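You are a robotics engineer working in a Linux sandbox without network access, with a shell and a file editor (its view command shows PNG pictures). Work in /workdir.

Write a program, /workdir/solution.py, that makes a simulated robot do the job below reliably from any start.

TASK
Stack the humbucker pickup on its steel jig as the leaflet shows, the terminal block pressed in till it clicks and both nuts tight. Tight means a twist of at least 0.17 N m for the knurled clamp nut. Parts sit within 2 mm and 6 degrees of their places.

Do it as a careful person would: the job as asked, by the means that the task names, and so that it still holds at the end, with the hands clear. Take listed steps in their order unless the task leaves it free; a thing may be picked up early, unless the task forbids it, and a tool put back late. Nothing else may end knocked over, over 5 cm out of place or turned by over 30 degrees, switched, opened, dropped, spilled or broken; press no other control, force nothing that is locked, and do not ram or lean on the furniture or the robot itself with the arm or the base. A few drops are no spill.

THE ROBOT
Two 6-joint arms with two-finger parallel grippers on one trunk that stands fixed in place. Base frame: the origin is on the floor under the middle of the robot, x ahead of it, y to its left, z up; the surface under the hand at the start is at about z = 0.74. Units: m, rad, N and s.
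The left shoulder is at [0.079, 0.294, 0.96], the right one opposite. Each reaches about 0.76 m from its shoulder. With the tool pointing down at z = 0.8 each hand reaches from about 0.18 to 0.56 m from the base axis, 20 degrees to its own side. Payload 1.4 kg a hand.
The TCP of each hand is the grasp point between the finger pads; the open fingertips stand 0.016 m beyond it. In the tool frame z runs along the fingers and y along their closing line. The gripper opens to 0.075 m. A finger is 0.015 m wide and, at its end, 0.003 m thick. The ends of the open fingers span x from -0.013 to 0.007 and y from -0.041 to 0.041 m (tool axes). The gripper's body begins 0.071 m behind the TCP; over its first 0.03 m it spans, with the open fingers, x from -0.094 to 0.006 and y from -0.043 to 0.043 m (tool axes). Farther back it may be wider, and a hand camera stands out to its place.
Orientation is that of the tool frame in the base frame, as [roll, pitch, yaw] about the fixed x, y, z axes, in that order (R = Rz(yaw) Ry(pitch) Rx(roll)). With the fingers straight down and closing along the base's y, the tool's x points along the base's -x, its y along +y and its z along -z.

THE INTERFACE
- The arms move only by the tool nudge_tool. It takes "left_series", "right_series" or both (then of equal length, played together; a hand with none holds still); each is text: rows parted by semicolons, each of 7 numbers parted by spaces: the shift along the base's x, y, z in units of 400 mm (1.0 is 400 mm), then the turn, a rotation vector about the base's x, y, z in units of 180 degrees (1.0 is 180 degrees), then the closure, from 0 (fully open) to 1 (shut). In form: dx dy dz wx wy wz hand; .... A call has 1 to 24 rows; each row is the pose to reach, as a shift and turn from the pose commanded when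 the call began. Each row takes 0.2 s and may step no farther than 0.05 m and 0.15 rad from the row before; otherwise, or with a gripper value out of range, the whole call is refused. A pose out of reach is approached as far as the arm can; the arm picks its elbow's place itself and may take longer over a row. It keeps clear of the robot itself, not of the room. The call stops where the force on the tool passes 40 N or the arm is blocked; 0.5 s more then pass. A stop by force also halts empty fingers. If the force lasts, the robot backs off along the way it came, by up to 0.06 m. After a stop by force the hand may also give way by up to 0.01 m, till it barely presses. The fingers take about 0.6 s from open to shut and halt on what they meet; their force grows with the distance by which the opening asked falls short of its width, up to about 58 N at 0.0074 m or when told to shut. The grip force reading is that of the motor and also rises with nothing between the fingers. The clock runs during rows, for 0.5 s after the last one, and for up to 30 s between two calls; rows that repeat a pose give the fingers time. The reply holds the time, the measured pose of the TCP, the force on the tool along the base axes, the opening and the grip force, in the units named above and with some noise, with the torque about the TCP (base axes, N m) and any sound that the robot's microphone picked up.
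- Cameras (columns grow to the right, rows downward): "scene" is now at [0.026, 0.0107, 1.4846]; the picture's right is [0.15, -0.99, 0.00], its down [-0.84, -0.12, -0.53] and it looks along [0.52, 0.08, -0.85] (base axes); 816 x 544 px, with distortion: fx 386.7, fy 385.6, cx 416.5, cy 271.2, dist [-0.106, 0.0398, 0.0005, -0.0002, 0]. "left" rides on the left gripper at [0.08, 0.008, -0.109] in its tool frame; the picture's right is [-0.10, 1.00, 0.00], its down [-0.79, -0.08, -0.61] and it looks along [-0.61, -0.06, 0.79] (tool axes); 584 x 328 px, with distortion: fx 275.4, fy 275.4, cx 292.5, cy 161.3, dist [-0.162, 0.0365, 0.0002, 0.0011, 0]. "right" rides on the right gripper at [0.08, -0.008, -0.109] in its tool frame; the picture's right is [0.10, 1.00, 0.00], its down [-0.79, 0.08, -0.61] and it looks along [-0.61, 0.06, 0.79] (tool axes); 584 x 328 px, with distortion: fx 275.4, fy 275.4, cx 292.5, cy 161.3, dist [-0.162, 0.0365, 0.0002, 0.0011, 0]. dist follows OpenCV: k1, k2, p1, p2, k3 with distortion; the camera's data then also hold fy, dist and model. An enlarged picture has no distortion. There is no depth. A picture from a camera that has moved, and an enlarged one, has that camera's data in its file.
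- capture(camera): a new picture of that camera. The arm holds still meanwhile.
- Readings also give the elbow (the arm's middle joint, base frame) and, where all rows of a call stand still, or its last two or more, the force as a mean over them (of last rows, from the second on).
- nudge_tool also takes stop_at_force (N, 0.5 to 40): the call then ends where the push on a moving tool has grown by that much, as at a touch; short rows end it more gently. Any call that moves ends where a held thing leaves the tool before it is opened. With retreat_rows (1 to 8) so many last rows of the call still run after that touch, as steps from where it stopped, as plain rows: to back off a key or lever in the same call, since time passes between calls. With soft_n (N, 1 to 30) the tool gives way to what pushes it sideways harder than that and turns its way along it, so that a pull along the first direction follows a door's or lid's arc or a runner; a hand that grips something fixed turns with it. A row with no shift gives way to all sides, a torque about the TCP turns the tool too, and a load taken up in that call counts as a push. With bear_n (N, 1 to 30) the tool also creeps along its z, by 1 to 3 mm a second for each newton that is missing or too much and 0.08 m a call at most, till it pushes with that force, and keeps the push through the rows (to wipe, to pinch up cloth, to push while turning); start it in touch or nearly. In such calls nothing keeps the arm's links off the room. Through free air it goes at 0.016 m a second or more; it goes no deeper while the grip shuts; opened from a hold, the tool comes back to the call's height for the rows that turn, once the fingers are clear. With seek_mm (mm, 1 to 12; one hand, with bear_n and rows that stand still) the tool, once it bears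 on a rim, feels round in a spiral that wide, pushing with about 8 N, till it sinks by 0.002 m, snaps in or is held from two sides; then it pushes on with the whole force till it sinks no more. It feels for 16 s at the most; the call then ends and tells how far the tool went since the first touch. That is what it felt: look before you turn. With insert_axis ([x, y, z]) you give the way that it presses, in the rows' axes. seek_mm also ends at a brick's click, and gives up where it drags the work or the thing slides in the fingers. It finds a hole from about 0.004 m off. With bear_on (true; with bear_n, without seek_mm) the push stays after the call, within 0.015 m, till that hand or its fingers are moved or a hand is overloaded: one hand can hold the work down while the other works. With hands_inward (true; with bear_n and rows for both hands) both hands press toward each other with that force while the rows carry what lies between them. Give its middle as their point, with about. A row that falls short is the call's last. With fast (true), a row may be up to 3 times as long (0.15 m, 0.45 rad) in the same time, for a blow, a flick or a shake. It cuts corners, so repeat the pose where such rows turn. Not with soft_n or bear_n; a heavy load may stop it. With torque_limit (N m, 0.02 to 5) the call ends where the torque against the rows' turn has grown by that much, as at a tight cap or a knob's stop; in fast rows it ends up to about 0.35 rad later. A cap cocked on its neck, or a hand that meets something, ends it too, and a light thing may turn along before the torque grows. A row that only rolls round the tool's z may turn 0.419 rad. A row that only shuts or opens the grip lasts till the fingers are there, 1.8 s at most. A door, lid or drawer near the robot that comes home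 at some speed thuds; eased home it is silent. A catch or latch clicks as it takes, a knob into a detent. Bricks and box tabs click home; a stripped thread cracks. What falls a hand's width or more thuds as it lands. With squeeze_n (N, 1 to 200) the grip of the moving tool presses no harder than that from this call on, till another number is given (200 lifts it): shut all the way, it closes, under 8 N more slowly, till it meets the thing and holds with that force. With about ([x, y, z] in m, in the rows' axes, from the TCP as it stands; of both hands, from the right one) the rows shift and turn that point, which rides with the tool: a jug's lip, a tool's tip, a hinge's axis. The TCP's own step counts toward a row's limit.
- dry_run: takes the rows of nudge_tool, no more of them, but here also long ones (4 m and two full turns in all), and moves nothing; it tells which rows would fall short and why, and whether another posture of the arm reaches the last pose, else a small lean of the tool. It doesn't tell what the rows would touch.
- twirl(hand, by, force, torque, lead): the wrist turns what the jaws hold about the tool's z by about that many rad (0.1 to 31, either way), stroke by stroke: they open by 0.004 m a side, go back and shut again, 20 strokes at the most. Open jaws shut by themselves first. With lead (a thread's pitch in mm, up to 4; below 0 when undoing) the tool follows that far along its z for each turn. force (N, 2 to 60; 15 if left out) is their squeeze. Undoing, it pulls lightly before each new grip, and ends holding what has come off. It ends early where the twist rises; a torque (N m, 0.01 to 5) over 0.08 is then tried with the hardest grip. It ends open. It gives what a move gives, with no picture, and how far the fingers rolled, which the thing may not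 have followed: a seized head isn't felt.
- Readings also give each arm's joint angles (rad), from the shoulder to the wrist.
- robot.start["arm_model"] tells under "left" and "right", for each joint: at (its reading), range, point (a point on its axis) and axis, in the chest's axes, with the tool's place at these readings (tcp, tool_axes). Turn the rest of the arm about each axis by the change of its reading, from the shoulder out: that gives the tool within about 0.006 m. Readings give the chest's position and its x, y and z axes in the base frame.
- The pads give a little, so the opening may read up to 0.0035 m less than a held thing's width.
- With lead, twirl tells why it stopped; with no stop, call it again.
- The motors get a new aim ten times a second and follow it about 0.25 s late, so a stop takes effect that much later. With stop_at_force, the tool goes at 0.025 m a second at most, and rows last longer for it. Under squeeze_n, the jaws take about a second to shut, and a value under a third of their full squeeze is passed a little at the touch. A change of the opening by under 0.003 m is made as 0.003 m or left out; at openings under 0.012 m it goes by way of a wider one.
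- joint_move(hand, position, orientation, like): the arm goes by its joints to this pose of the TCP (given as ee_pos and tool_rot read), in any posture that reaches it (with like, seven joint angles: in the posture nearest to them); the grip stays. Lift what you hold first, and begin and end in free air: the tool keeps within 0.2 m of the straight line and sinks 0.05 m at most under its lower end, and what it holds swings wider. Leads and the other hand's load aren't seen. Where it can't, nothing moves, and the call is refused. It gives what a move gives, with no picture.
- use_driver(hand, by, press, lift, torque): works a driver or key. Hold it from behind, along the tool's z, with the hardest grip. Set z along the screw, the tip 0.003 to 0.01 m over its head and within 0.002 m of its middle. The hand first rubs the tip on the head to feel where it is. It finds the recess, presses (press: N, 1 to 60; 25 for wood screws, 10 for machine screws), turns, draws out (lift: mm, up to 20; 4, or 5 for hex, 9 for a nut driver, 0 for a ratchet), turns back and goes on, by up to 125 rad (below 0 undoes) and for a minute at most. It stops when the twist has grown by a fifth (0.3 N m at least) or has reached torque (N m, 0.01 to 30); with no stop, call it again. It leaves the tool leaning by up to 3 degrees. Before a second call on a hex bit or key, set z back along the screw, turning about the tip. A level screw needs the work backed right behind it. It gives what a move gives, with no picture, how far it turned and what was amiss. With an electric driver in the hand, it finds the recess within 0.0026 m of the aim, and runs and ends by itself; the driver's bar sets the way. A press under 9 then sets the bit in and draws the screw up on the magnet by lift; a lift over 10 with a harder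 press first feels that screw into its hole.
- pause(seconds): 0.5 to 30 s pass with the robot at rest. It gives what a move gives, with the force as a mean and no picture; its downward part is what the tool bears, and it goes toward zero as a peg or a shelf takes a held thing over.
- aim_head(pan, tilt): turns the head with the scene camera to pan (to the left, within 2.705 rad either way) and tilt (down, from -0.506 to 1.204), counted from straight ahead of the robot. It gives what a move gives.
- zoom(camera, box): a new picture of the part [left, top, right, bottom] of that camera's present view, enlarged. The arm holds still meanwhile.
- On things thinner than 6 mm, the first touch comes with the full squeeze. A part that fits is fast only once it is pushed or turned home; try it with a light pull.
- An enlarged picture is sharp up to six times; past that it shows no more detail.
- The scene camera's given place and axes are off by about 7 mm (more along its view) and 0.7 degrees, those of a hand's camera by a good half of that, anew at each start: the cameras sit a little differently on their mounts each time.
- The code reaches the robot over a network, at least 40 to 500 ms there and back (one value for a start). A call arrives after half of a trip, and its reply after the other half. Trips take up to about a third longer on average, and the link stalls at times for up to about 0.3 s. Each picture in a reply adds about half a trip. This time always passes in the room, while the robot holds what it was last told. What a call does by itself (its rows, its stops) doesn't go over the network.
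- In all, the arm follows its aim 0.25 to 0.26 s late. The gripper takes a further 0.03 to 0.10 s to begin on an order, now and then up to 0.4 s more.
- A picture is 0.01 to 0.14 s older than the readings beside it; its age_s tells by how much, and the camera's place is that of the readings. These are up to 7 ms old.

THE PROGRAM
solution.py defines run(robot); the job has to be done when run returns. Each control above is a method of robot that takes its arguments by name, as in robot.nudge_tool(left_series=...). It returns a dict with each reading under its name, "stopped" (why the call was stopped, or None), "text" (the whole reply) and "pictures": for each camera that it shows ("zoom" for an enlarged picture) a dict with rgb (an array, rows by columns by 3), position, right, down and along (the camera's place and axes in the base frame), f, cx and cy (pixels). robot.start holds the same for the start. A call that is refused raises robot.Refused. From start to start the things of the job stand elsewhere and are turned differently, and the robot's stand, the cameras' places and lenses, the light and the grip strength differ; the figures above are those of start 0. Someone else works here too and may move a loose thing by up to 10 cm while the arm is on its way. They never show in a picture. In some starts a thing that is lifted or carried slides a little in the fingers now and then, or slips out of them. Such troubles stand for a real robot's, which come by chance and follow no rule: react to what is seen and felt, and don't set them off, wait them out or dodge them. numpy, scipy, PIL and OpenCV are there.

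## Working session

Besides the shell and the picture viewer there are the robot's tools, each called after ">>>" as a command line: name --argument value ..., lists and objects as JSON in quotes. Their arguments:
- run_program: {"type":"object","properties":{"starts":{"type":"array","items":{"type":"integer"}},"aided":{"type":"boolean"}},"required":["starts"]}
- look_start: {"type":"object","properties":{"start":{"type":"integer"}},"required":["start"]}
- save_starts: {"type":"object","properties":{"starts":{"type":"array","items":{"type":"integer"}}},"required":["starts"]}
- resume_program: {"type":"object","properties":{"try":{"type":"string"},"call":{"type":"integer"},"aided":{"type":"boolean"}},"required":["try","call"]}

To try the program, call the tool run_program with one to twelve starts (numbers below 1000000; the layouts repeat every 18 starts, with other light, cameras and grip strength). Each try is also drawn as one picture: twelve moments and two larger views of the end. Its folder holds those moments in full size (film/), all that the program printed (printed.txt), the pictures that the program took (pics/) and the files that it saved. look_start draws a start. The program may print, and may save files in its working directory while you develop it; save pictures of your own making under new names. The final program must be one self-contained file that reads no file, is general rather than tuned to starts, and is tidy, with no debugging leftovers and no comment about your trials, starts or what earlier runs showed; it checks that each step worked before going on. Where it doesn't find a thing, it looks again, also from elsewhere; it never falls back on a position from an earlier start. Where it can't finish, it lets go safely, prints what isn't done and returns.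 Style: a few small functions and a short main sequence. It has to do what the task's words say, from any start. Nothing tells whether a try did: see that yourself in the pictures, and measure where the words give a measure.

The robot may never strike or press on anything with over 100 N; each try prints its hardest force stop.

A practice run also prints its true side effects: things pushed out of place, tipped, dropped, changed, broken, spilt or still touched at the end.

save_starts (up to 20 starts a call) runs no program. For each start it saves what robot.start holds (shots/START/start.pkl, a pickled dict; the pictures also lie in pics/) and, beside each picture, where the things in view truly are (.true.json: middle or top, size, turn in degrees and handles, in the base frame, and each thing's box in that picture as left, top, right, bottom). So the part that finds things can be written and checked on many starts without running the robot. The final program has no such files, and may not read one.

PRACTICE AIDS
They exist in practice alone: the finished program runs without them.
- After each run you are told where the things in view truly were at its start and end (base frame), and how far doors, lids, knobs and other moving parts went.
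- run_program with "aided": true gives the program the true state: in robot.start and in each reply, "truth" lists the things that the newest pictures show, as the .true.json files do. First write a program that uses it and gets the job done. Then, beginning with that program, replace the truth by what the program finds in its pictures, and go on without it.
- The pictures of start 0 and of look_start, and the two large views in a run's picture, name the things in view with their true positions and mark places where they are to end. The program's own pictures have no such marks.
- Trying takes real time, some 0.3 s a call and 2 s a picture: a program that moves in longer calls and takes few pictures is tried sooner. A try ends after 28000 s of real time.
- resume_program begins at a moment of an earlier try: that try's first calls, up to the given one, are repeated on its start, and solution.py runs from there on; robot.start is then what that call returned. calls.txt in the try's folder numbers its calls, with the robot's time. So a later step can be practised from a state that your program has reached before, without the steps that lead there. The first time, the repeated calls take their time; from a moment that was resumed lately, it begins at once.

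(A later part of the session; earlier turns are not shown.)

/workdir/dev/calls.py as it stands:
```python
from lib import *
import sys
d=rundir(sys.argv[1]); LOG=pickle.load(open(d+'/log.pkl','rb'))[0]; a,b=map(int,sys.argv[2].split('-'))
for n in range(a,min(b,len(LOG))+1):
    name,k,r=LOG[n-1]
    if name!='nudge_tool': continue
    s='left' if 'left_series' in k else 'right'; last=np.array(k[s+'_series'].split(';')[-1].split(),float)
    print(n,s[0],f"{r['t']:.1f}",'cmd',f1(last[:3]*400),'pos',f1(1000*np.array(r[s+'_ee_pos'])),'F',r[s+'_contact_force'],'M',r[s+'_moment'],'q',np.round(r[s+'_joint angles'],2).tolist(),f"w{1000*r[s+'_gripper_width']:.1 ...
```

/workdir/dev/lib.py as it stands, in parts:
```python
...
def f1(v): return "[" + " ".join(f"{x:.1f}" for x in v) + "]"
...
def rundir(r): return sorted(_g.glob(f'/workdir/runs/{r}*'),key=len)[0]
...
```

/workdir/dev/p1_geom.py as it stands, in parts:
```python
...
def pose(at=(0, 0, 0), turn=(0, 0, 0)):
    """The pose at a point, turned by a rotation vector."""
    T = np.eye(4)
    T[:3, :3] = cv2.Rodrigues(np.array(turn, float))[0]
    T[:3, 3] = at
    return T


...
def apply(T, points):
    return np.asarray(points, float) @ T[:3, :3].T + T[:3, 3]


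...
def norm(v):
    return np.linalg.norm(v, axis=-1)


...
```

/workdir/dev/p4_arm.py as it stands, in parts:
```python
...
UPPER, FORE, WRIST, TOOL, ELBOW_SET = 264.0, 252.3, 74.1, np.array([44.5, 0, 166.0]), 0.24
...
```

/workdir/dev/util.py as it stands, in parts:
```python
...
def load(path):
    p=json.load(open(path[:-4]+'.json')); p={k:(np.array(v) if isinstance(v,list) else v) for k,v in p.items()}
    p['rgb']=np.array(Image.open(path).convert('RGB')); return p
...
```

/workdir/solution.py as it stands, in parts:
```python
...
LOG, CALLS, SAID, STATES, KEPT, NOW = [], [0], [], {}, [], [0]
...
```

View /tmp/a.png

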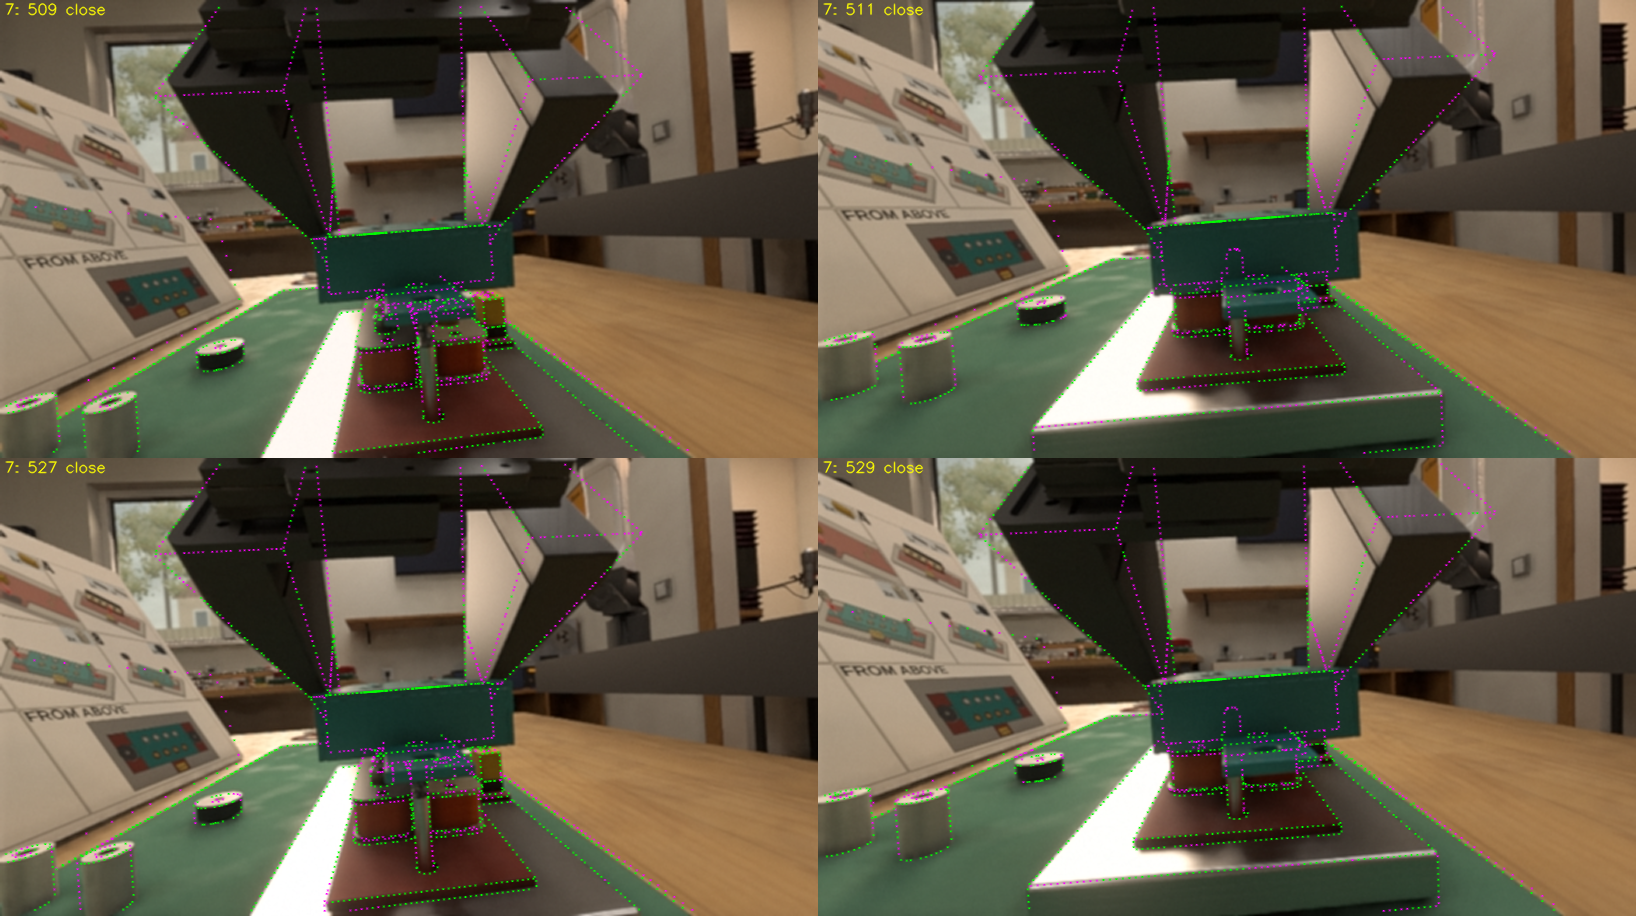

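```bash
cd /workdir/dev; export OMP_NUM_THREADS=1 OPENBLAS_NUM_THREADS=1; cat lib.py t_plan.py; cat > t_body.py <<'E'
from lib import *
import glob,re
rows=[]
for d in sorted(glob.glob('/workdir/runs/02[0-3]_*')):
    try: LOG=pickle.load(open(d+'/log.pkl','rb'))[0]
    except Exception: continue
    for n,(name,k,r) in enumerate(LOG,1):
        if name!='nudge_tool': continue
        s='left' if 'left_series' in k else 'right'
        T=pose(1000*np.array(r[s+'_ee_pos'])); T[:3,:3]=Rotation.from_euler('xyz',r[s+'_tool_rot']).as_matrix()
        w=apply(T,-TOOL); c=apply(T,[80,0,-109]); e=1000*np.array(r[s+'_elbow'])
        bad="robot's body" in r['text']
        rows.append((norm(w[:2]),norm(c[:2]),bad,d[-10:],n,f1(w),f1(c),f1(e)))
for r in sorted(rows)[:12]+[r for r in rows if r[2]]: print(*[round(x) if isinstance(x,float) else x for x in r])
E
python t_body.py
```

```text
import glob as _g
from util import *
for _f in sorted(_g.glob('/workdir/dev/p[0-9]_*.py')): exec(compile(open(_f).read(),_f,'exec'))
np.set_printoptions(suppress=True,precision=1,linewidth=220)
def f1(v): return "[" + " ".join(f"{x:.1f}" for x in v) + "]"
def f6(v): return f1(v[:3]) + f1(np.asarray(v[3:]) / DEG)
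def draw(v,bodies,others=(),k=1,im=None):
    im=cv2.resize(v.rgb,None,fx=k,fy=k,interpolation=cv2.INTER_CUBIC) if im is None else im
    if not bodies: return im
    P,uv,n=outline(v,bodies,others,most=2500); s=support(v,uv,n)
    for (u,w),q in zip(uv,s): cv2.circle(im,(int(((u+.5)*k-.5)*16),int(((w+.5)*k-.5)*16)),6,(0,255,0) if q>.3 else (255,0,255),-1,cv2.LINE_AA,4)
    return im
def calib(vs,B):
    S=[b for b in B if b.kind in('jig','plate','cover')]; piv=pose([500,S[0].T[1,3],760])
    for srch,sp in((25,[15,15,5,.01,.01,.01]),(3,[15,15,15,.02,.02,.02]),(0,[15,15,15,.02,.02,.02])):
        M,sh=fit(vs,S,[],piv,sp,srch)
        for v in vs: v.T=inv(M)@v.T
    return sh
def rundir(r): return sorted(_g.glob(f'/workdir/runs/{r}*'),key=len)[0]
def picture(d,n,LOG):
    files=sorted([f for f in _g.glob(f'{d}/pics/*.png') if not f.split('/')[-1].startswith('000')],key=lambda f:int(f.split('/')[-1].split('_')[0]))
    k=sum(1 for l in LOG[:n] if l[0] in('zoom','capture')); return load(files[k-1])
def bodies_of(rows): return [Body(k, T, Shape(s, step=20) if k == "leaflet" else FINGERS[s[0]] if s else None, c) for k, T, s, c in rows]
def say(*a): print(a[0])
def shot(*a): pass
import os as _o; _o.system('rm -f /tmp/a.png')
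from lib import *
import sys,time
class A:
    parked=False; failures=[]
    def __init__(s,y): s.base=np.array([60,y,960.]); s.side='L' if y>0 else 'R'
    def margin(s,T): return joints(s.base,T)[1]
def world(s):
    return [Body(k,T,Shape(c,step=20)) if k=='leaflet' else Body(k,T,colour=c) for k,T,c in pickle.load(open(f'/workdir/dev/worlds/w{s}.pkl','rb'))]
def tilt(T): return f'{np.arctan2(-T[2,0],-T[2,2])/DEG:.0f}'+(f'/{np.arcsin(T[2,1])/DEG:.0f}' if abs(T[2,1])>.1 else '')
def cost(arms,W,b,goal):
    return plan(arms,W,b,goal)[0]
def go(s,flip=False):
    arms=[A(300),A(-300)]; W=world(s); jig=[b for b in W if b.kind=='jig'][0]; t0=time.time()
    pl=[t for t in truth(s) if t['name']=='pickup base plate'][0]['centre']; G=pose([pl[0]*1000+94,pl[1]*1000-220,751],-np.pi/2*Z)@inv(W[0].T)
    for b in W: b.T=G@b.T
    if (jig.T[0,1]<0)!=flip: jig.T=jig.T@HALF_TURN[1]
    done=[jig]; out=f'{s}{"f" if flip else ""}: '
    for kind,col,gd,at in STEPS[1:]:
        goal=done[gd].T@pose(at); part=min([b for b in W if b.kind==kind and b.colour==col and b not in done],key=lambda b:cost(arms,W,b,goal)); txt=kind[:2]+col[:1]
        for n in range(4):
            plan.cost,_,arm,T,g,skew,rest=plan(arms,W,part,goal)
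            if np.isinf(plan.cost): txt+=f' FAIL{f1(part.middle)}{f1(part.T[:3,0])}'; break
            txt+=f' {arm.side}{tilt(T)}'+(f's{skew/DEG:.0f}' if skew else '')+(f'c{plan.cost:.0f}' if n==0 else '')
            if rest is None:
                txt+='>'+tilt(grip_costs(arms,Ground(without(W,part)),kind,goal,HANDLING[kind].drop)[1][arms.index(arm),g])
                break
            side=on_its_side(part); part.T=rest
            if side: part.T=about(part.middle,-part.T[:3,0]*42*DEG)@part.T; part.T[2,3]+=740-part.corners[:,2].min(); txt+='T'
        part.T=goal; done.append(part)
        if n or 'FAIL' in txt or plan.cost>6: out+=txt+' | '
    return out+f'{time.time()-t0:.0f}s'
if __name__=='__main__':
    from multiprocessing import Pool
    with Pool(2) as p: print(*p.starmap(go,[(int(a.rstrip('f')),'f' in a) for a in sys.argv[1:]] or [(s,False) for s in range(18)],1),sep='\n')
239 354 False 020_start2 81 [238.5 -19.4 873.9] [334.1 -115.8 891.7] [166.1 -133.0 1154.8]
239 354 False 020_start2 86 [238.5 -20.9 891.2] [334.4 -117.1 908.6] [161.0 -142.9 1165.1]
239 354 False 020_start2 85 [238.6 -20.6 872.8] [334.3 -117.0 890.0] [167.2 -133.1 1155.1]
240 354 False 020_start2 82 [238.8 -20.3 872.6] [334.6 -116.8 889.3] [167.1 -133.1 1155.1]
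240 355 False 020_start2 83 [239.0 -20.7 873.3] [334.7 -117.1 890.2] [166.9 -134.0 1155.0]
243 353 False 021_start2 78 [242.5 -11.1 895.6] [336.3 -108.7 916.3] [160.9 -140.0 1162.1]
243 354 False 020_start2 78 [242.4 -15.1 897.3] [335.6 -113.2 918.5] [161.0 -143.1 1165.1]
243 354 False 021_start2 79 [243.1 -12.0 887.9] [336.5 -109.7 909.6] [164.1 -135.9 1158.9]
244 355 False 020_start2 79 [243.7 -12.5 889.2] [337.1 -110.2 911.1] [164.0 -137.0 1159.2]
246 199 True 023_start7 537 [217.0 116.3 998.4] [176.5 92.8 869.7] [90.1 265.0 1222.9]
247 362 False 021_start2 85 [246.5 -20.8 878.4] [342.1 -118.2 889.6] [168.9 -137.0 1157.0]
247 362 False 021_start2 86 [246.5 -20.7 897.4] [342.0 -118.3 908.8] [162.0 -147.2 1167.0]
280 257 True 021_start2 448 [222.8 170.4 914.1] [188.7 174.9 781.6] [137.0 238.9 1212.0]
280 257 True 021_start2 449 [222.8 170.4 914.1] [188.7 174.9 781.6] [137.0 238.9 1212.0]
280 257 True 021_start2 450 [222.8 170.4 914.1] [188.7 174.9 781.6] [137.0 238.9 1212.0]
280 257 True 021_start2 451 [222.8 170.4 914.0] [188.7 174.9 781.5] [137.0 238.9 1212.0]
246 199 True 023_start7 537 [217.0 116.3 998.4] [176.5 92.8 869.7] [90.1 265.0 1222.9]
```

```bash
cd /workdir/dev; export OMP_NUM_THREADS=1 OPENBLAS_NUM_THREADS=1; sed -i 's/rows.append((norm(w\[:2\]),norm(c\[:2\])/if abs(c[1])<400: rows.append((float(c[0]),norm(c[:2])/' t_body.py; python t_body.py | head -12; grep -h "robot's body" ../runs/021_start2/said.txt | cut -c1-200; cat t_touch.py; grep -h "touched" ../runs/023*/said.txt | awk '{print $3}' | sort -n | tr '\n' ' '
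```

```text
177 199 True 023_start7 537 [217.0 116.3 998.4] [176.5 92.8 869.7] [90.1 265.0 1222.9]
182 249 False 023_start7 73 [306.9 207.0 974.9] [182.2 170.2 932.2] [118.9 277.8 1220.0]
183 254 False 021_start0 70 [308.9 213.3 970.2] [183.0 176.2 930.9] [125.0 276.9 1219.0]
189 257 True 021_start2 448 [222.8 170.4 914.1] [188.7 174.9 781.6] [137.0 238.9 1212.0]
189 257 True 021_start2 449 [222.8 170.4 914.1] [188.7 174.9 781.6] [137.0 238.9 1212.0]
189 257 True 021_start2 450 [222.8 170.4 914.1] [188.7 174.9 781.6] [137.0 238.9 1212.0]
189 257 True 021_start2 451 [222.8 170.4 914.0] [188.7 174.9 781.5] [137.0 238.9 1212.0]
190 257 False 021_start2 444 [222.1 168.4 894.7] [189.6 174.0 761.8] [164.0 215.0 1198.0]
190 258 False 021_start2 447 [222.5 169.3 895.1] [189.7 174.5 762.3] [164.0 216.0 1198.0]
190 260 False 021_start2 446 [222.8 169.4 894.7] [189.9 177.3 762.0] [164.0 216.0 1198.0]
191 254 False 021_start2 442 [221.8 169.2 893.2] [191.4 167.2 759.7] [168.1 212.9 1196.1]
207 207 False 023_start0 671 [285.0 82.2 957.7] [207.0 8.6 872.6] [151.0 212.1 1201.0]
448   ! None ["left hand out of reach, approached as far as the arm can: row 6 (row 6: the arm would meet the robot's body; short by 0.005 m and 0.0 rad)"]
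449   ! None ["left hand out of reach, approached as far as the arm can: row 1 (row 1: the arm would meet the robot's body; short by 0.007 m and 0.0 rad)"]
450   ! None ["left hand out of reach, approached as far as the arm can: row 1 (row 1: the arm would meet the robot's body; short by 0.024 m and 0.07 rad)"]
451   ! None ["left hand out of reach, approached as far as the arm can: row 1 (row 1: the arm would meet the robot's body; short by 0.006 m and 0.035 rad)"]
from lib import *
for r,n in (('017_start0',77),('017_start2',86)):
    d=rundir(r); LOG,SEEN,S,K=pickle.load(open(d+'/log.pkl','rb'))
    _,l,T,rows=[s for s in SEEN if s[0]==n][-1]; B=bodies_of(rows); F=[b for b in B if b.kind=='finger']; tool=F[0].T.copy(); tool[:3,3]=(F[0].T[:3,3]+F[1].T[:3,3])/2
    g=Ground([b for b in B if b.kind not in('finger','block')]); print(f1(tool[:3,3]),np.round(tool[:3,:3],2).tolist(), 'board',f1(B[0].T[:3,3]))
    for p in [(-5,15,16),(-28,15,-10),(-78,15,-66),(-94,43,-71),(-94,-43,-71),(-94,0,-71),(-100,45,-100),(-100,-45,-100)]:
        w=apply(tool,p); print(p,f1(w),'ground',g.height(w),g.height(w,3),g.height(w,4))
-2.9 -2.5 -2.1 -1.8 -1.7 -1.7 -1.5 -1.4 -1.3 -1.2 -1.1 -1.0 -1.0 -0.9 -0.8 -0.7 -0.7 -0.7 -0.4 -0.4 -0.4 -0.3 -0.1 -0.0 0.0 0.2 0.5 0.6 0.6 1.9 2.2 2.5 2.8 
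```

```bash
cd /workdir/runs; awk '$1>=368 && $1<=381' 023_start0/said.txt | cut -c1-180; awk '$1>=230 && $1<=276' 023_start7/said.txt | cut -c1-180;  awk '$1>=232 && $1<=247' 023_start9/said.txt | cut -c1-180; cd ../dev; python calls.py 023_start0 372-380
```

```text
368  placed 0.78 tint 1.00 off [-0.1 -0.2 0.1][-1.5 -0.8 0.0]
368 checkpoint 12 pole
368 12 pole steel at [385.6 -158.2 744.7] right cost 17 tilt 50 skew 0 rest [307.3 -58.0 740.0]
373  pick 0.84 0.70 tint 0.61  part [-0.4 -0.1 -0.0][-0.0 -0.0 0.4] err [5.9 -5.0 -4.6][-5.3 1.1 2.1] miss [5.8 2.8 13.6][-2.4 0.4 -3.8]
375  touched -0.8
377  pick 0.00 0.80 tint 0.45  part [0.4 0.1 -0.0][-0.0 0.0 -1.0] err [13.0 -6.1 -7.0][-5.3 1.1 2.1] miss [6.9 -0.0 0.3][0.0 -0.6 1.2]
379  pick 0.00 0.78 tint 0.50  part [0.6 0.1 -0.0][0.0 -0.0 -0.5] err [13.0 -5.3 -6.6][-5.3 1.1 2.1] miss [-1.7 1.1 -0.2][0.2 0.1 0.3]
380   ! stopped in row 1 (right hand): the force on the tool passed its limit at 60 N (the readings are from after the stop); the commanded pose is now the measured one 
380 TROUBLE pole: stopped in row 1 (right hand): the force on the tool passed its limit at 60 N (the readings are from after the stop); the commanded pose is now the measured one
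380 checkpoint 12 pole
230  placed 0.79 tint 1.00 off [0.0 0.0 -0.4][0.9 1.9 -0.0]
230 checkpoint 7 pole
230 7 pole brass at [385.3 24.6 744.7] left cost 16 tilt 50 skew 0 rest [357.3 104.4 740.0]
236  pick 0.82 0.88 tint 0.64 0.64 part [0.2 0.3 0.0][0.0 -0.0 -0.9] err [16.2 5.7 -3.2][2.0 -0.4 0.2] miss [3.6 2.2 20.0][0.3 -1.0 1.2]
238  touched -0.4
240  pick 0.00 0.90 tint 0.88 0.86 part [0.5 -0.1 -0.0][-0.0 0.0 1.1] err [19.9 5.8 -3.9][2.0 -0.4 0.2] miss [3.5 -1.0 0.0][-0.3 -0.1 -1.0]
242  pick 0.00 0.92 tint 0.93 0.87 part [0.2 -0.0 -0.0][-0.0 -0.0 -0.1] err [19.9 6.6 -3.6][2.0 -0.4 0.2] miss [-1.7 -0.6 0.2][-0.0 -0.0 -0.1]
243  closed 7.8 of 9.4 force 57.7 moved [-0.3 0.5 -0.0][-0.1 -0.0 0.1]
245   ! stopped in row 1 (left hand): the held thing left the tool; the commanded pose is now the measured one 
245 TROUBLE pole: stopped in row 1 (left hand): the held thing left the tool; the commanded pose is now the measured one
245 checkpoint 7 pole
256 stack 0.64
256 survey co0.95 nu0.90 nu0.88 sl0.85 sl0.66 pos0.74 pob0.72 pob0.67 pos0.65 pos0.48 pos0.40
256 7 pole brass at [381.0 31.2 744.7] right cost 16 tilt 50 skew 0 rest [317.3 -60.4 740.0]
260  pick 0.85 0.78 tint 0.62 0.62 part [0.1 -0.2 0.0][-0.0 -0.0 1.2] err [16.3 -8.1 -6.4][-1.8 -0.3 -1.4] miss [7.2 -3.2 15.7][-1.1 -0.2 2.8]
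262  touched 0.6
264  pick 0.00 0.61 tint 0.92 0.86 part [-2.0 0.1 0.0][-0.0 -0.0 -1.0] err [11.2 -7.8 -5.0][-1.8 -0.3 -1.4] miss [-2.3 -0.6 1.5][-0.5 0.1 1.3]
266  pick 0.00 0.66 tint 0.94 0.88 part [-1.1 0.1 0.1][-0.0 -0.0 0.2] err [11.1 -8.8 -5.3][-1.8 -0.3 -1.4] miss [2.4 0.6 0.8][0.2 -0.4 0.0]
268  pick 0.00 0.66 tint 0.94 0.88 part [-0.9 0.1 0.0][-0.0 -0.0 -0.2] err [11.0 -9.6 -5.7][-1.8 -0.3 -1.4] miss [0.4 -0.5 0.8][0.0 -0.3 0.1]
269  closed 8.1 of 9.4 force 57.7 moved [0.2 -1.1 0.4][-0.1 -0.3 -0.1]
273   hold 0.92 [0.0 0.5 0.5][0.3 0.1 -0.0] tries (0.0, 0, 1)
275  rest err [18.1 -6.7 -5.8][-1.9 2.2 -1.1] miss [-1.4 -2.8 -3.0][-0.5 0.5 -0.1]
232  placed 0.67 tint 0.97 off [0.1 0.1 -0.1][0.5 -1.3 -0.0]
232 checkpoint 8 pole
232 8 pole brass at [387.4 -130.5 744.7] right cost 16 tilt 50 skew 0 rest [308.5 -56.1 740.0]
235  pick 0.87 0.83 tint 0.57 0.57 part [-0.1 -0.2 0.0][-0.0 -0.0 0.8] err [9.0 -5.9 -12.7][-0.1 3.1 -0.2] miss [6.5 2.0 16.2][0.4 -0.2 1.8]
237  touched 0.0
239  pick 0.00 0.89 tint 0.88 0.84 part [-0.6 0.0 0.1][-0.0 -0.0 -0.5] err [9.0 -7.1 -12.5][-0.1 3.1 -0.2] miss [-0.4 -1.6 0.5][0.3 -0.1 0.3]
240  closed 7.7 of 9.4 force 55.8 moved [-0.2 -2.1 0.4][0.3 0.1 0.2]
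244   hold 0.80 [-0.4 0.3 0.2][2.1 0.4 -0.0] tries (0.0, 0, 1)
246  rest err [11.2 -3.4 0.1][-0.5 5.3 -1.9] miss [-0.7 1.2 1.2][0.6 0.1 -0.1]
372 r 910.3 cmd [-0.0 -0.0 -61.7] pos [371.3 -149.5 775.0] F [1.3, 1.6, -2.2] M [0.01, -0.04, -0.02] q [0.68, 0.41, 0.0, 2.56, -0.52, 2.19, 0.46] w18.9 
374 r 916.3 cmd [-5.7 -3.2 -13.3] pos [366.4 -153.0 763.2] F [1.7, 0.5, -2.2] M [0.05, -0.04, -0.04] q [0.66, 0.46, 0.0, 2.64, -0.72, 2.12, 0.39] w18.9 
375 r 918.2 cmd [-11.5 -5.3 -11.1] pos [364.9 -152.1 762.0] F [1.1, 0.2, 3.8] M [-0.03, 0.0, 0.0] q [0.66, 0.46, 0.0, 2.64, -0.72, 2.12, 0.39] w18.9 
376 r 919.1 cmd [10.4 5.8 10.8] pos [365.7 -151.0 764.1] F [1.1, 0.3, -2.3] M [0.0, -0.04, 0.02] q [0.67, 0.46, 0.0, 2.64, -0.72, 2.12, 0.39] w18.9 
378 r 922.8 cmd [-6.1 1.1 1.8] pos [357.7 -150.6 763.1] F [-0.7, -1.0, -0.7] M [-0.03, -0.06, -0.06] q [0.69, 0.44, 0.0, 2.65, -0.69, 2.14, 0.44] w18.9 
380 r 924.1 cmd [0.0 0.0 0.0] pos [356.9 -148.8 765.2] F [-0.4, -0.3, 0.5] M [-0.04, 0.0, 0.0] q [0.7, 0.44, 0.0, 2.65, -0.69, 2.15, 0.44] w4.1 stopped in row 1 (right hand): the force on the tool passed its limit at 60 N (the readings are from after the stop); the commanded pose is now the measured one
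```

```bash
cd /workdir/runs; for s in 0 5 7 9; do awk '/^[0-9]+ [0-9]+ [a-z]+ /{if(k)printf "%s:%s ",k,n; k=substr($3,1,3); n=""} / stir /{n=n ($3==3?"a":"-")} /TROUBLE/{n=n "T"} END{print k":"n}' 023_start$s/said.txt; done; grep -h "placed" 023*/said.txt | awk '{print $3,$5,$7,$8,$9}' | tr '\n' ';' | cut -c1-3500
```

```text
pla:a blo: blo:a-a--a--a--a--a--T blo:a- coi:a coi:a pol:a pol:a pol:a pol:a pol:aa pol:a pol:a pol:T pol: pol:aT pol:a cov:aaaaaaT cov:aaaaaaT cov:aaaaaaT cov:aaa--aa--aT
pla:a blo:T blo: blo:a- coi:a coi:a pol:a pol:a pol:a pol:a pol:a pol:a-a pol:T pol:a pol:a-aa cov:T cov:a sle:a sle:aT sle:a nut:a nut:a-a
pla:a blo: blo:a- coi: coi:a coi:a pol:a- pol:a-a--a pol:T pol: pol:a-a pol: pol:a pol:a pol:a pol:a-a pol: pol:a cov:aaaaa--aTT cov:T cov:a sle:a sle:a nut:a nut:a-a--a
pla:a- blo: blo:a coi:a-a coi:a pol:a pol:a pol:a-a-- pol: pol:a pol:a pol:a pol:a pol:a cov:a sle:a sle:a nut:a nut:a-a--a
0.88 0.54 [-0.2 0.1 -0.8][-0.3;0.92 0.79 [-0.1 0.1 -0.6][-0.0;0.84 0.93 [-0.1 0.0 0.5][-0.3;0.93 0.91 [-0.1 0.0 0.4][-0.1;0.74 0.95 [0.0 -0.0 -0.6][-1.0;0.83 0.94 [0.0 -0.0 -0.3][-1.4;0.81 0.96 [0.1 0.0 0.3][0.6;0.87 0.99 [-0.0 0.1 -0.3][0.4;0.92 1.00 [0.0 0.0 1.6][0.2;0.81 1.00 [0.0 0.0 -0.5][-0.1;0.78 1.00 [-0.1 -0.2 0.1][-1.5;0.79 1.00 [0.0 0.0 0.6][0.0;0.93 0.58 [-0.2 0.0 0.3][0.1;0.99 1.00 [-0.2 -0.0 -0.7][0.2;0.94 0.95 [-0.1 0.0 -0.1][-0.2;0.96 0.89 [-0.0 0.1 0.1][0.0;0.84 0.97 [0.0 -0.0 -1.0][-0.3;0.83 0.99 [0.1 -0.0 -0.9][0.1;0.92 0.98 [0.1 -0.2 0.2][-1.4;0.69 0.92 [0.0 0.1 -0.0][0.5;0.83 1.00 [0.1 -0.0 -0.3][-1.4;0.69 1.00 [0.1 -0.0 0.4][-0.5;0.92 1.00 [0.0 -0.0 1.8][-1.4;0.89 1.00 [0.1 0.1 0.1][0.6;0.93 0.36 [-0.3 0.1 0.3][0.0;0.92 0.97 [-0.3 0.1 -0.0][0.4;0.92 0.91 [-0.2 0.0 1.1][-0.2;0.91 1.00 [0.1 -0.2 4.9][0.9;0.95 0.98 [0.3 -0.2 4.1][0.4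;0.81 0.55 [-0.3 0.1 -1.3][-0.2;0.76 0.67 [-0.0 0.2 -0.2][-0.1;0.81 0.91 [-0.0 0.0 0.4][-0.2;0.91 0.92 [-0.1 0.1 0.3][-0.2;0.75 0.93 [-0.0 0.0 -0.8][0.8;0.79 1.00 [0.0 0.0 -0.4][0.9;0.74 0.95 [0.1 0.0 1.0][0.4;0.75 0.94 [0.1 0.0 0.7][0.5;0.90 1.00 [0.0 -0.0 0.9][-0.2;0.79 1.00 [0.1 0.1 0.3][0.8;0.76 1.00 [0.0 0.2 0.7][1.3;0.69 1.00 [-0.0 -0.1 0.1][-0.5;0.96 0.25 [-0.2 0.0 -0.3][-0.5;0.82 0.96 [-0.3 0.2 0.4][-0.0;0.89 0.91 [-0.2 -0.0 0.1][-1.0;0.88 0.94 [-0.2 0.1 4.1][0.1;0.88 0.60 [-0.1 0.0 4.4][0.1;0.91 0.58 [-0.1 0.1 -0.9][-0.3;0.80 1.00 [-0.0 -0.1 0.2][-0.1;0.69 0.92 [-0.1 0.0 0.1][-0.5;0.96 0.91 [-0.1 0.1 1.0][0.0;0.92 0.93 [0.1 -0.0 -0.0][-0.5;0.93 0.99 [0.1 0.1 0.2][1.0;0.67 0.97 [0.1 0.1 -0.1][0.5;0.84 0.93 [0.1 0.1 1.6][0.9;0.83 1.00 [0.1 -0.0 1.3][-0.8;0.86 1.00 [0.0 0.0 -0.3][0.1;0.91 1.00 [0.0 0.1 0.6][0.7;0.88 1.00 [0.2 0.0 -0.0][-0.2;0.93 0.91 [-0.1 -0.0 0.3][-0.1;0.91 0.97 [-0.4 0.2 1.1][-0.3;0.91 0.98 [-0.1 -0.2 -0.3][-1.2;0.94 0.97 [-0.1 0.0 3.5][0.3;0.99 0.84 [0.4 0.2 4.1][-0.6;
```

```bash
cd /workdir/runs; awk '$1>=68 && $1<=168' 023_start0/said.txt | grep -E "stir|press|hover|lower|hold .* tries|placed" | cut -c1-130; awk '$1>=454 && $1<=480' 023_start0/said.txt | cut -c1-150
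```

```text
81   hold 0.84 [0.1 -0.2 -0.5][-0.0 -5.3 -0.0] tries (0.0, 0, 1)
83  hover miss [0.2 1.0 4.2][0.1 -1.0 -0.1]
85  stir 3 miss [-0.8 -0.6 0.6][-0.3 -0.4 -0.1]
87  stir 4.5 miss [-0.4 -0.7 0.6][-0.2 -0.4 0.1]
89  hover miss [0.4 -1.1 4.0][0.1 -0.1 -0.1]
91  stir 3 miss [-0.3 -0.6 0.5][-0.0 0.1 -0.1]
93  stir 4.5 miss [-0.3 -0.6 0.5][0.1 0.2 -0.1]
95  stir 6 miss [0.4 -1.0 0.5][0.1 -0.0 -0.1]
97  hover miss [0.6 -0.3 3.8][0.2 -0.1 0.1]
99  stir 3 miss [-1.2 -0.1 0.6][-0.3 0.1 -0.2]
101  stir 4.5 miss [-0.4 -0.8 0.5][-0.7 -0.2 -0.2]
103  stir 6 miss [-0.3 -0.9 0.5][0.1 -0.0 0.0]
105  hover miss [-0.4 -0.6 2.5][0.1 0.2 -0.1]
107  stir 3 miss [-1.0 1.0 0.6][0.2 -0.0 -0.1]
109  stir 4.5 miss [-0.8 0.9 0.6][0.3 -0.2 0.2]
111  stir 6 miss [-0.5 0.2 0.6][0.3 -0.1 0.1]
113  hover miss [-0.6 -1.1 3.4][-0.1 0.2 -0.2]
115  stir 3 miss [-0.5 -0.9 0.5][-0.0 -0.4 -0.4]
117  stir 4.5 miss [-0.8 -0.9 0.5][-0.3 -0.3 -0.1]
119  stir 6 miss [-0.3 -0.5 -2.2][0.1 0.3 -0.3]
121  hover miss [-0.7 1.6 4.9][0.0 -0.1 -0.2]
123  stir 3 miss [0.2 1.6 0.6][0.3 -0.2 0.3]
125  stir 4.5 miss [-0.2 1.5 0.6][0.1 -0.2 0.5]
127  stir 6 miss [0.4 0.4 0.6][0.5 -0.2 0.4]
154   hold 0.79 [0.2 0.1 -0.2][0.0 -1.6 0.0] tries (0.0, 0, 1)
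156  hover miss [-0.4 -0.4 5.2][0.3 0.1 -0.2]
158  stir 3 miss [-0.3 -0.3 0.2][-0.0 -0.0 -0.4]
160  stir 4.5 miss [0.7 0.5 -2.3][-0.5 0.3 -0.2]
161  press 7 miss [0.3 0.6 0.7][-0.7 0.4 -0.4] F [1.0, 0.2, 5.5]
162  press 11 miss [-1.3 -0.1 -0.9][-0.7 0.6 -0.7] F [0.1, -0.1, 9.3]
163  press 15 miss [-2.3 0.1 -2.5][-0.2 1.1 -0.7] F [-0.3, 0.7, 14.7]
164  press 19 miss [-2.8 2.2 -4.8][0.3 1.3 -0.7] F [-0.8, 0.5, 18.2]
454 stack 0.80
454 survey co0.94 nu0.92 nu0.91 sl0.81 sl0.53 pos0.73
454 12 pole steel at [313.6 120.7 744.7] left cost 11 tilt -30 skew 0 rest False
457  pick 0.81 0.61 tint 0.89  part [0.3 0.2 0.0][-0.0 0.0 0.3] err [3.4 3.1 -0.8][0.9 -1.5 0.3] miss [-1.2 1.1 16.9][0.4 0.2 0.1]
459  touched -0.4
461  pick 0.00 0.66 tint 0.76  part [-0.1 -0.0 0.0][0.0 -0.0 -0.3] err [4.5 4.4 -1.1][0.9 -1.5 0.3] miss [1.5 1.1 0.8][-0.2 0.3 0.6]
463  pick 0.00 0.60 tint 0.76  part [-0.1 0.0 0.0][0.0 -0.0 -0.5] err [5.0 4.7 -1.1][0.9 -1.5 0.3] miss [0.4 -0.9 0.3][-0.1 0.0 0.6]
464  closed 8.1 of 9.4 force 58.0 moved [0.6 -0.7 0.4][-0.2 -0.1 0.8]
469  wide 0.68 0.71 stack [-0.0 -0.0 0.0][-0.0 -0.0 0.1] err [1.1 5.2 1.0][-0.1 -0.6 0.5] miss [-0.5 3.9 30.4][1.2 0.3 -0.8]
469   hold 0.79 [0.1 -0.0 -0.8][0.5 -0.0 -0.0] tries (0.0, 0, 1)
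471   close 0.49 hold 0.80 [-0.2 0.0 0.0][0.0 0.7 0.0] err [0.7 5.2 0.6][-0.1 -0.6 0.5]
471  hover miss [-2.2 -0.3 3.8][0.9 0.7 -0.2]
473   close 0.36 hold 0.90 [0.0 0.0 0.0][0.0 0.0 -0.0] err [0.4 5.2 0.5][-0.1 -0.6 0.5]
473  hover miss [-1.2 0.7 2.2][0.4 0.3 -0.3]
475   close 0.48 hold 0.00 [0.0 0.0 0.0][-0.0 -0.0 -0.0] err [0.7 5.2 1.3][-0.1 -0.6 0.5]
475   hold 0.38 [0.3 0.0 -10.2][11.1 0.1 0.0] tries (25.0, 5, 3)
475  stir 3 miss [-0.8 4.9 -11.7][11.5 0.4 0.2]
480  placed 0.79 tint 1.00 off [0.0 0.0 0.6][0.0 0.7 -0.0]
480 checkpoint 13 cover
480 13 cover  at [558.5 -156.8 760.8] right cost 6 tilt 15 skew 0 rest False
```

```bash
cd /workdir/runs; awk '$1>=700 && $1<=716' 023_start5/said.txt | cut -c1-200; cd ../dev; python calls.py 023_start5 706-711; cd ../runs; for s in 5 7 9; do grep -E "twist" 023_start$s/said.txt | awk '{gsub(/[][,]/,""); printf "%s ", $9} /twist 12.9/{print ""}'; done; grep -h -B2 -A2 "torque grew" 023*/said.txt | grep -v "twist\|torque" | cut -c1-170
```

```text
700   close 0.83 hold 0.82 [0.0 0.0 0.0][0.1 -0.3 -0.0] err [11.9 0.6 -0.1][2.1 -0.2 -3.0]
700  hover miss [0.4 -0.2 3.8][-0.0 -0.2 0.0]
702   close 0.75 hold 0.83 [0.0 0.0 0.0][0.0 -0.2 -0.0] err [12.7 1.4 0.7][2.1 -0.2 -3.0]
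702  stir 3 miss [-1.8 0.7 -0.3][0.2 -0.1 -0.1]
704   close 0.77 hold 0.83 [0.0 0.0 0.0][0.0 -0.1 -0.0] err [12.7 1.7 0.6][2.1 -0.2 -3.0]
704  stir 4.5 miss [-1.9 0.7 -0.2][0.3 -0.2 0.1]
706   close 0.79 hold 0.82 [0.1 -0.0 0.0][-0.1 -0.3 0.0] err [12.1 2.4 -0.0][2.1 -0.2 -3.0]
706  hover miss [-0.5 -1.3 6.8][-0.2 -0.4 -0.0]
707  stir 3 miss [-0.7 0.2 -5.4][0.1 -0.2 -0.2]
708  thread 12 miss [0.3 11.2 3.1][2.6 -1.9 77.1] F [-4.9, 4.2, 2.5] M [-0.07, -0.25, -0.29]
709   ! stopped in row 8 (left hand): the held thing left the tool; the commanded pose is now the measured one 
713  placed 0.95 tint 0.98 off [0.3 -0.2 4.1][0.4 -0.4 -0.0]
713 checkpoint 18 tighten
707 l 1761.6 cmd [-5.8 4.0 -16.4] pos [472.7 81.1 813.9] F [-1.2, 0.0, 0.5] M [-0.02, -0.06, -0.03] q [0.48, 0.81, 0.0, 1.35, 0.75, 1.66, 0.51] w22.7 
708 l 1764.9 cmd [3.4 -3.5 -4.5] pos [475.4 88.7 812.4] F [-4.9, 4.2, 2.5] M [-0.07, -0.25, -0.29] q [0.47, 0.92, 0.0, 1.15, 1.16, 1.82, 1.87] w21.6 
709 l 1767.2 cmd [-1.5 5.8 -0.2] pos [485.5 92.2 810.9] F [-0.4, 2.7, 1.2] M [0.08, 0.0, 0.04] q [0.46, 0.85, 0.0, 1.27, 0.88, 1.82, 1.11] w0.0 stopped in row 8 (left hand): the held thing left the tool; the commanded pose is now the measured one
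710 l 1768.4 cmd [0.0 0.0 0.0] pos [488.6 94.1 811.9] F [0.2, -1.1, 0.1] M [0.01, -0.03, 0.01] q [0.46, 0.85, 0.0, 1.27, 0.87, 1.84, 1.11] w38.9 
711 l 1770.6 cmd [3.2 1.7 29.0] pos [486.9 95.6 835.2] F [0.3, 0.3, -0.9] M [0.02, 0.01, -0.02] q [0.46, 0.82, 0.0, 1.22, 0.96, 1.84, 1.11] w38.9 
0.13 0.11 0.13 0.11 0.12 0.22 0.17 0.15 0.19 0.17 0.19 0.13 0.16 0.2 0.17 
0.01 0.11 0.15 0.13 0.16 0.15 0.14 0.15 0.16 0.17 0.19 0.17 0.21 0.19 0.2 
0.05 0.12 0.12 0.07 0.09 0.09 0.15 0.13 0.18 0.08 0.11 0.08 0.12 0.16 0.14 
-0.02 -0.08 -0.04 -0.03 -0.01 -0.01 0.05 0.12 0.11 0.15 0.16 0.15 0.16 0.19 0.16 
-0.01 0.15 0.15 0.12 0.14 0.18 0.16 0.13 0.18 0.16 0.15 0.18 0.18 0.11 0.14 
0.04 0.14 0.12 0.12 0.15 0.16 0.15 0.18 0.2 0.17 0.2 0.22 0.18 0.22 0.2 
657  stroke 10 of 25 h 0.46 w 24.1 24.1 turned -172 pad [-4.5 -2.2 8.1] M [-0.05, -0.02, -0.03] [-0.07, -0.08, 0.03] F [-4.3, 0.0, 0.7]
662   nut 0.74 0.96 h 0.06 [0.0 0.1 0.1][0.0 -0.2 0.0] err [11.6 -3.1 1.6][1.3 1.0 -3.1]
664  stroke 11 of 25 h 0.06 w 23.2 23.0 turned -83 pad [0.6 -3.2 11.6] M [0.04, 0.05, -0.02] [-0.04, 0.07, -0.02] F [0.2, 0.7, -0.3]
667   nut 0.61 0.95 h 0.11 [0.1 -0.2 0.1][-0.1 0.2 -0.0] err [12.3 0.6 1.3][1.3 1.0 -3.1]
--
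796  stroke 11 of 25 h 0.38 w 24.1 24.1 turned -172 pad [-4.5 -1.2 8.6] M [0.02, 0.03, 0.0] [-0.01, -0.12, -0.03] F [-4.9, 1.7, 0.7]
801   nut 0.75 0.94 h 0.15 [0.2 -0.3 0.2][0.3 0.0 -0.0] err [12.1 -0.2 1.3][1.8 0.6 -3.1]
803  stroke 12 of 25 h 0.15 w 23.2 22.7 turned -109 pad [-0.6 -4.3 10.0] M [-0.02, 0.01, -0.05] [0.04, 0.07, -0.08] F [2.6, 0.2, 1.9]
806   nut 0.60 0.95 h 0.59 [-0.2 -0.8 0.6][0.3 0.1 -0.0] err [12.7 2.0 0.7][1.8 0.6 -3.1]
--
747  stroke 10 of 25 h 0.91 w 23.5 23.0 turned -172 pad [-0.9 -1.6 8.6] M [-0.1, -0.06, 0.03] [0.01, -0.05, 0.05] F [-2.4, -0.3, 0.2]
752   nut 0.71 0.90 h 0.52 [-0.2 0.4 0.5][-0.2 -0.3 0.0] err [12.2 0.7 0.9][1.7 0.4 0.1]
754  stroke 11 of 25 h 0.52 w 23.5 24.0 turned -98 pad [0.8 -1.1 11.2] M [-0.06, -0.07, 0.02] [-0.08, 0.07, 0.03] F [0.4, 0.3, 1.8]
757   nut 0.67 0.87 h 0.06 [0.2 -0.2 0.1][0.1 -0.0 -0.0] err [11.7 1.4 0.0][1.7 0.4 0.1]
--
905  stroke 11 of 25 h 0.83 w 23.5 22.7 turned -171 pad [-0.8 -1.4 10.8] M [0.04, 0.03, 0.01] [0.06, -0.02, 0.08] F [-2.2, -0.6, 0.5]
910   nut 0.53 0.86 h 0.17 [0.0 0.1 0.2][-0.0 -0.1 0.0] err [14.6 3.0 0.5][2.1 -0.0 0.2]
912  stroke 12 of 24 h 0.17 w 24.0 23.2 turned -97 pad [2.4 -1.3 12.6] M [-0.03, -0.01, 0.0] [0.03, -0.01, 0.04] F [1.4, -1.3, 1.3]
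915   nut 0.56 0.93 h -0.54 [-0.1 -0.3 -0.5][-0.0 -0.4 0.0] err [13.8 5.1 -2.0][2.1 -0.0 0.2]
--
539  stroke 12 of 25 h 0.93 w 23.6 24.5 turned -171 pad [-3.3 0.7 7.3] M [0.0, -0.04, 0.01] [-0.03, -0.06, -0.08] F [-1.1, 0.0, -0.6]
544   nut 0.66 0.76 h 0.79 [-0.1 0.4 0.8][-0.5 -0.1 0.0] err [1.2 6.9 0.3][1.4 1.6 -1.6]
546  stroke 13 of 25 h 0.79 w 23.9 23.6 turned -24 pad [3.1 2.3 8.6] M [-0.03, -0.03, -0.04] [0.02, -0.01, 0.06] F [-1.7, 0.6, 0.4]
549   nut 0.59 0.90 h 0.13 [0.7 0.8 0.1][-0.5 0.5 0.0] err [2.7 10.5 -0.0][1.4 1.6 -1.6]
--
702  stroke 11 of 25 h -0.47 w 23.9 23.9 turned -170 pad [-2.5 -2.0 8.5] M [-0.02, 0.01, -0.01] [0.02, 0.0, 0.16] F [-2.7, -2.7, -0.3]
707   nut 0.69 0.86 h 0.02 [0.3 0.5 0.0][-0.5 0.2 0.0] err [4.6 -10.0 -5.0][-1.4 4.9 -2.3]
709  stroke 12 of 25 h 0.02 w 24.2 23.6 turned -78 pad [0.9 1.1 8.6] M [0.03, 0.02, -0.01] [0.03, -0.01, -0.03] F [-2.2, -1.7, 0.0]
712   nut 0.63 0.93 h 0.99 [-0.1 0.4 1.0][-0.4 0.2 0.0] err [4.0 -8.8 -4.6][-1.4 4.9 -2.3]
```

```bash
cd /workdir/dev; python calls.py 023_start5 659-668 | cut -c1-140; python calls.py 023_start9 707-713| cut -c1-140; python - <<'E'
from lib import *
for r in ('023_start5','023_start9','023_start7'):
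    S=pickle.load(open(rundir(r)+'/log.pkl','rb'))[2]
    print(r,[ (n,)+tuple(f1(a[0]['sag'][:3]) for a in pickle.loads(s)[4]) for n,s in list(S.items())[3::3]])
E
```

```text
659 l 1661.3 cmd [1.6 -5.7 4.2] pos [477.5 215.8 812.2] F [2.9, 0.3, -1.4] M [-0.06, -0.02, -0.02] q [0.19, 0.69, 0.0, 1.56, 0.83, 1.81, 1.4
660 l 1662.3 cmd [0.3 -0.1 -0.0] pos [476.4 216.0 811.9] F [-4.6, 1.0, -0.5] M [-0.06, -0.03, -0.06] q [0.19, 0.7, 0.0, 1.54, 0.88, 1.82, 1.
661 l 1665.5 cmd [-0.0 -0.0 -0.4] pos [477.4 216.1 811.0] F [-1.0, -0.1, -0.3] M [0.0, 0.01, 0.01] q [0.19, 0.7, 0.0, 1.54, 0.88, 1.82, 1.55
663 l 1668.0 cmd [0.0 0.0 0.0] pos [476.7 216.2 811.0] F [-0.1, 0.1, -0.3] M [0.04, 0.05, -0.02] q [0.19, 0.7, 0.0, 1.54, 0.88, 1.82, 1.56] 
664 l 1673.3 cmd [-2.2 5.6 -4.9] pos [475.3 215.5 810.8] F [0.2, 0.7, -0.3] M [-0.04, 0.07, -0.02] q [0.19, 0.64, 0.0, 1.66, 0.56, 1.57, 0.1
665 l 1674.4 cmd [0.0 0.0 0.0] pos [475.3 215.6 810.8] F [0.3, 0.1, 1.3] M [-0.01, 0.01, 0.04] q [0.19, 0.64, 0.0, 1.66, 0.56, 1.57, 0.1] w3
666 l 1677.6 cmd [-0.6 3.3 -1.2] pos [474.4 219.0 809.2] F [-1.7, -0.2, -0.6] M [0.0, 0.0, -0.01] q [0.19, 0.63, 0.0, 1.67, 0.56, 1.57, 0.05
668 l 1681.3 cmd [-0.6 -3.9 0.5] pos [473.3 216.2 809.2] F [0.1, -0.4, -0.3] M [0.01, -0.01, 0.01] q [0.19, 0.63, 0.0, 1.68, 0.55, 1.57, 0.0
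708 r 1716.5 cmd [0.0 0.0 0.0] pos [475.3 -3.2 816.0] F [0.0, 1.0, -1.3] M [0.03, 0.02, -0.01] q [0.63, 0.99, 0.0, 1.0, 1.06, 1.33, -1.51] w
709 r 1720.5 cmd [-5.4 1.7 -6.6] pos [472.6 -2.7 814.6] F [-2.2, -1.7, 0.0] M [0.03, -0.01, -0.03] q [0.63, 0.89, 0.0, 1.2, 0.7, 1.56, -0.14
710 r 1721.5 cmd [0.0 0.0 0.0] pos [472.9 -2.9 814.7] F [-0.2, 0.2, -0.9] M [0.01, -0.02, 0.0] q [0.63, 0.89, 0.0, 1.2, 0.7, 1.56, -0.14] w3
711 r 1724.7 cmd [-1.0 -0.8 1.0] pos [470.8 -3.3 814.7] F [-0.6, 0.2, -0.1] M [0.0, 0.02, 0.0] q [0.63, 0.89, 0.0, 1.2, 0.71, 1.6, -0.01] w3
713 r 1728.1 cmd [1.0 -1.3 0.0] pos [472.9 -5.0 816.6] F [3.2, 1.8, -0.9] M [-0.03, 0.0, 0.0] q [0.63, 0.89, 0.0, 1.2, 0.71, 1.6, -0.02] w38
023_start5 [(115, '[-0.4 0.3 -0.2]', '[0.2 0.6 -0.1]'), (178, '[-0.1 -0.2 -0.5]', '[0.2 0.6 -0.1]'), (239, '[-0.2 -0.1 -0.4]', '[-1.1 -0.7 -2.2]'), (314, '[0.3 0.2 -1.2]', '[-0.8 -2.9 -4.1]'), (424, '[0.2 0.3 -1.1]', '[-1.8 -2.0 -5.6]'), (513, '[-0.2 0.9 -2.0]', '[-0.4 -0.3 -1.7]'), (686, '[-1.7 2.2 -3.6]', '[-0.4 -0.3 -1.7]')]
023_start9 [(131, '[-1.5 1.1 -2.3]', '[0.3 -0.2 -0.3]'), (196, '[-0.7 0.4 0.2]', '[0.1 -0.8 0.0]'), (286, '[-0.7 1.1 0.0]', '[-0.2 -0.2 0.3]'), (344, '[-0.3 0.4 0.0]', '[-0.6 -0.7 -0.6]'), (415, '[-0.3 0.9 0.9]', '[-0.5 -0.2 -0.8]'), (613, '[-1.1 -0.8 -0.5]', '[-1.0 0.0 -1.7]')]
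023_start7 [(147, '[-0.9 0.8 -1.7]', '[-0.0 0.6 -0.1]'), (230, '[0.0 -0.5 -0.2]', '[-1.0 -0.5 -2.2]'), (344, '[-0.1 -1.0 1.4]', '[-0.8 -0.3 -1.3]'), (421, '[-0.4 -0.9 0.8]', '[-1.1 -1.1 -1.8]'), (537, '[-0.2 -0.7 -1.7]', '[-0.6 -0.9 -1.4]'), (618, '[-0.1 -0.3 -1.9]', '[-0.6 -0.9 -1.4]'), (776, '[-1.4 -0.1 -2.9]', '[-0.6 -0.9 -1.4]')]
```

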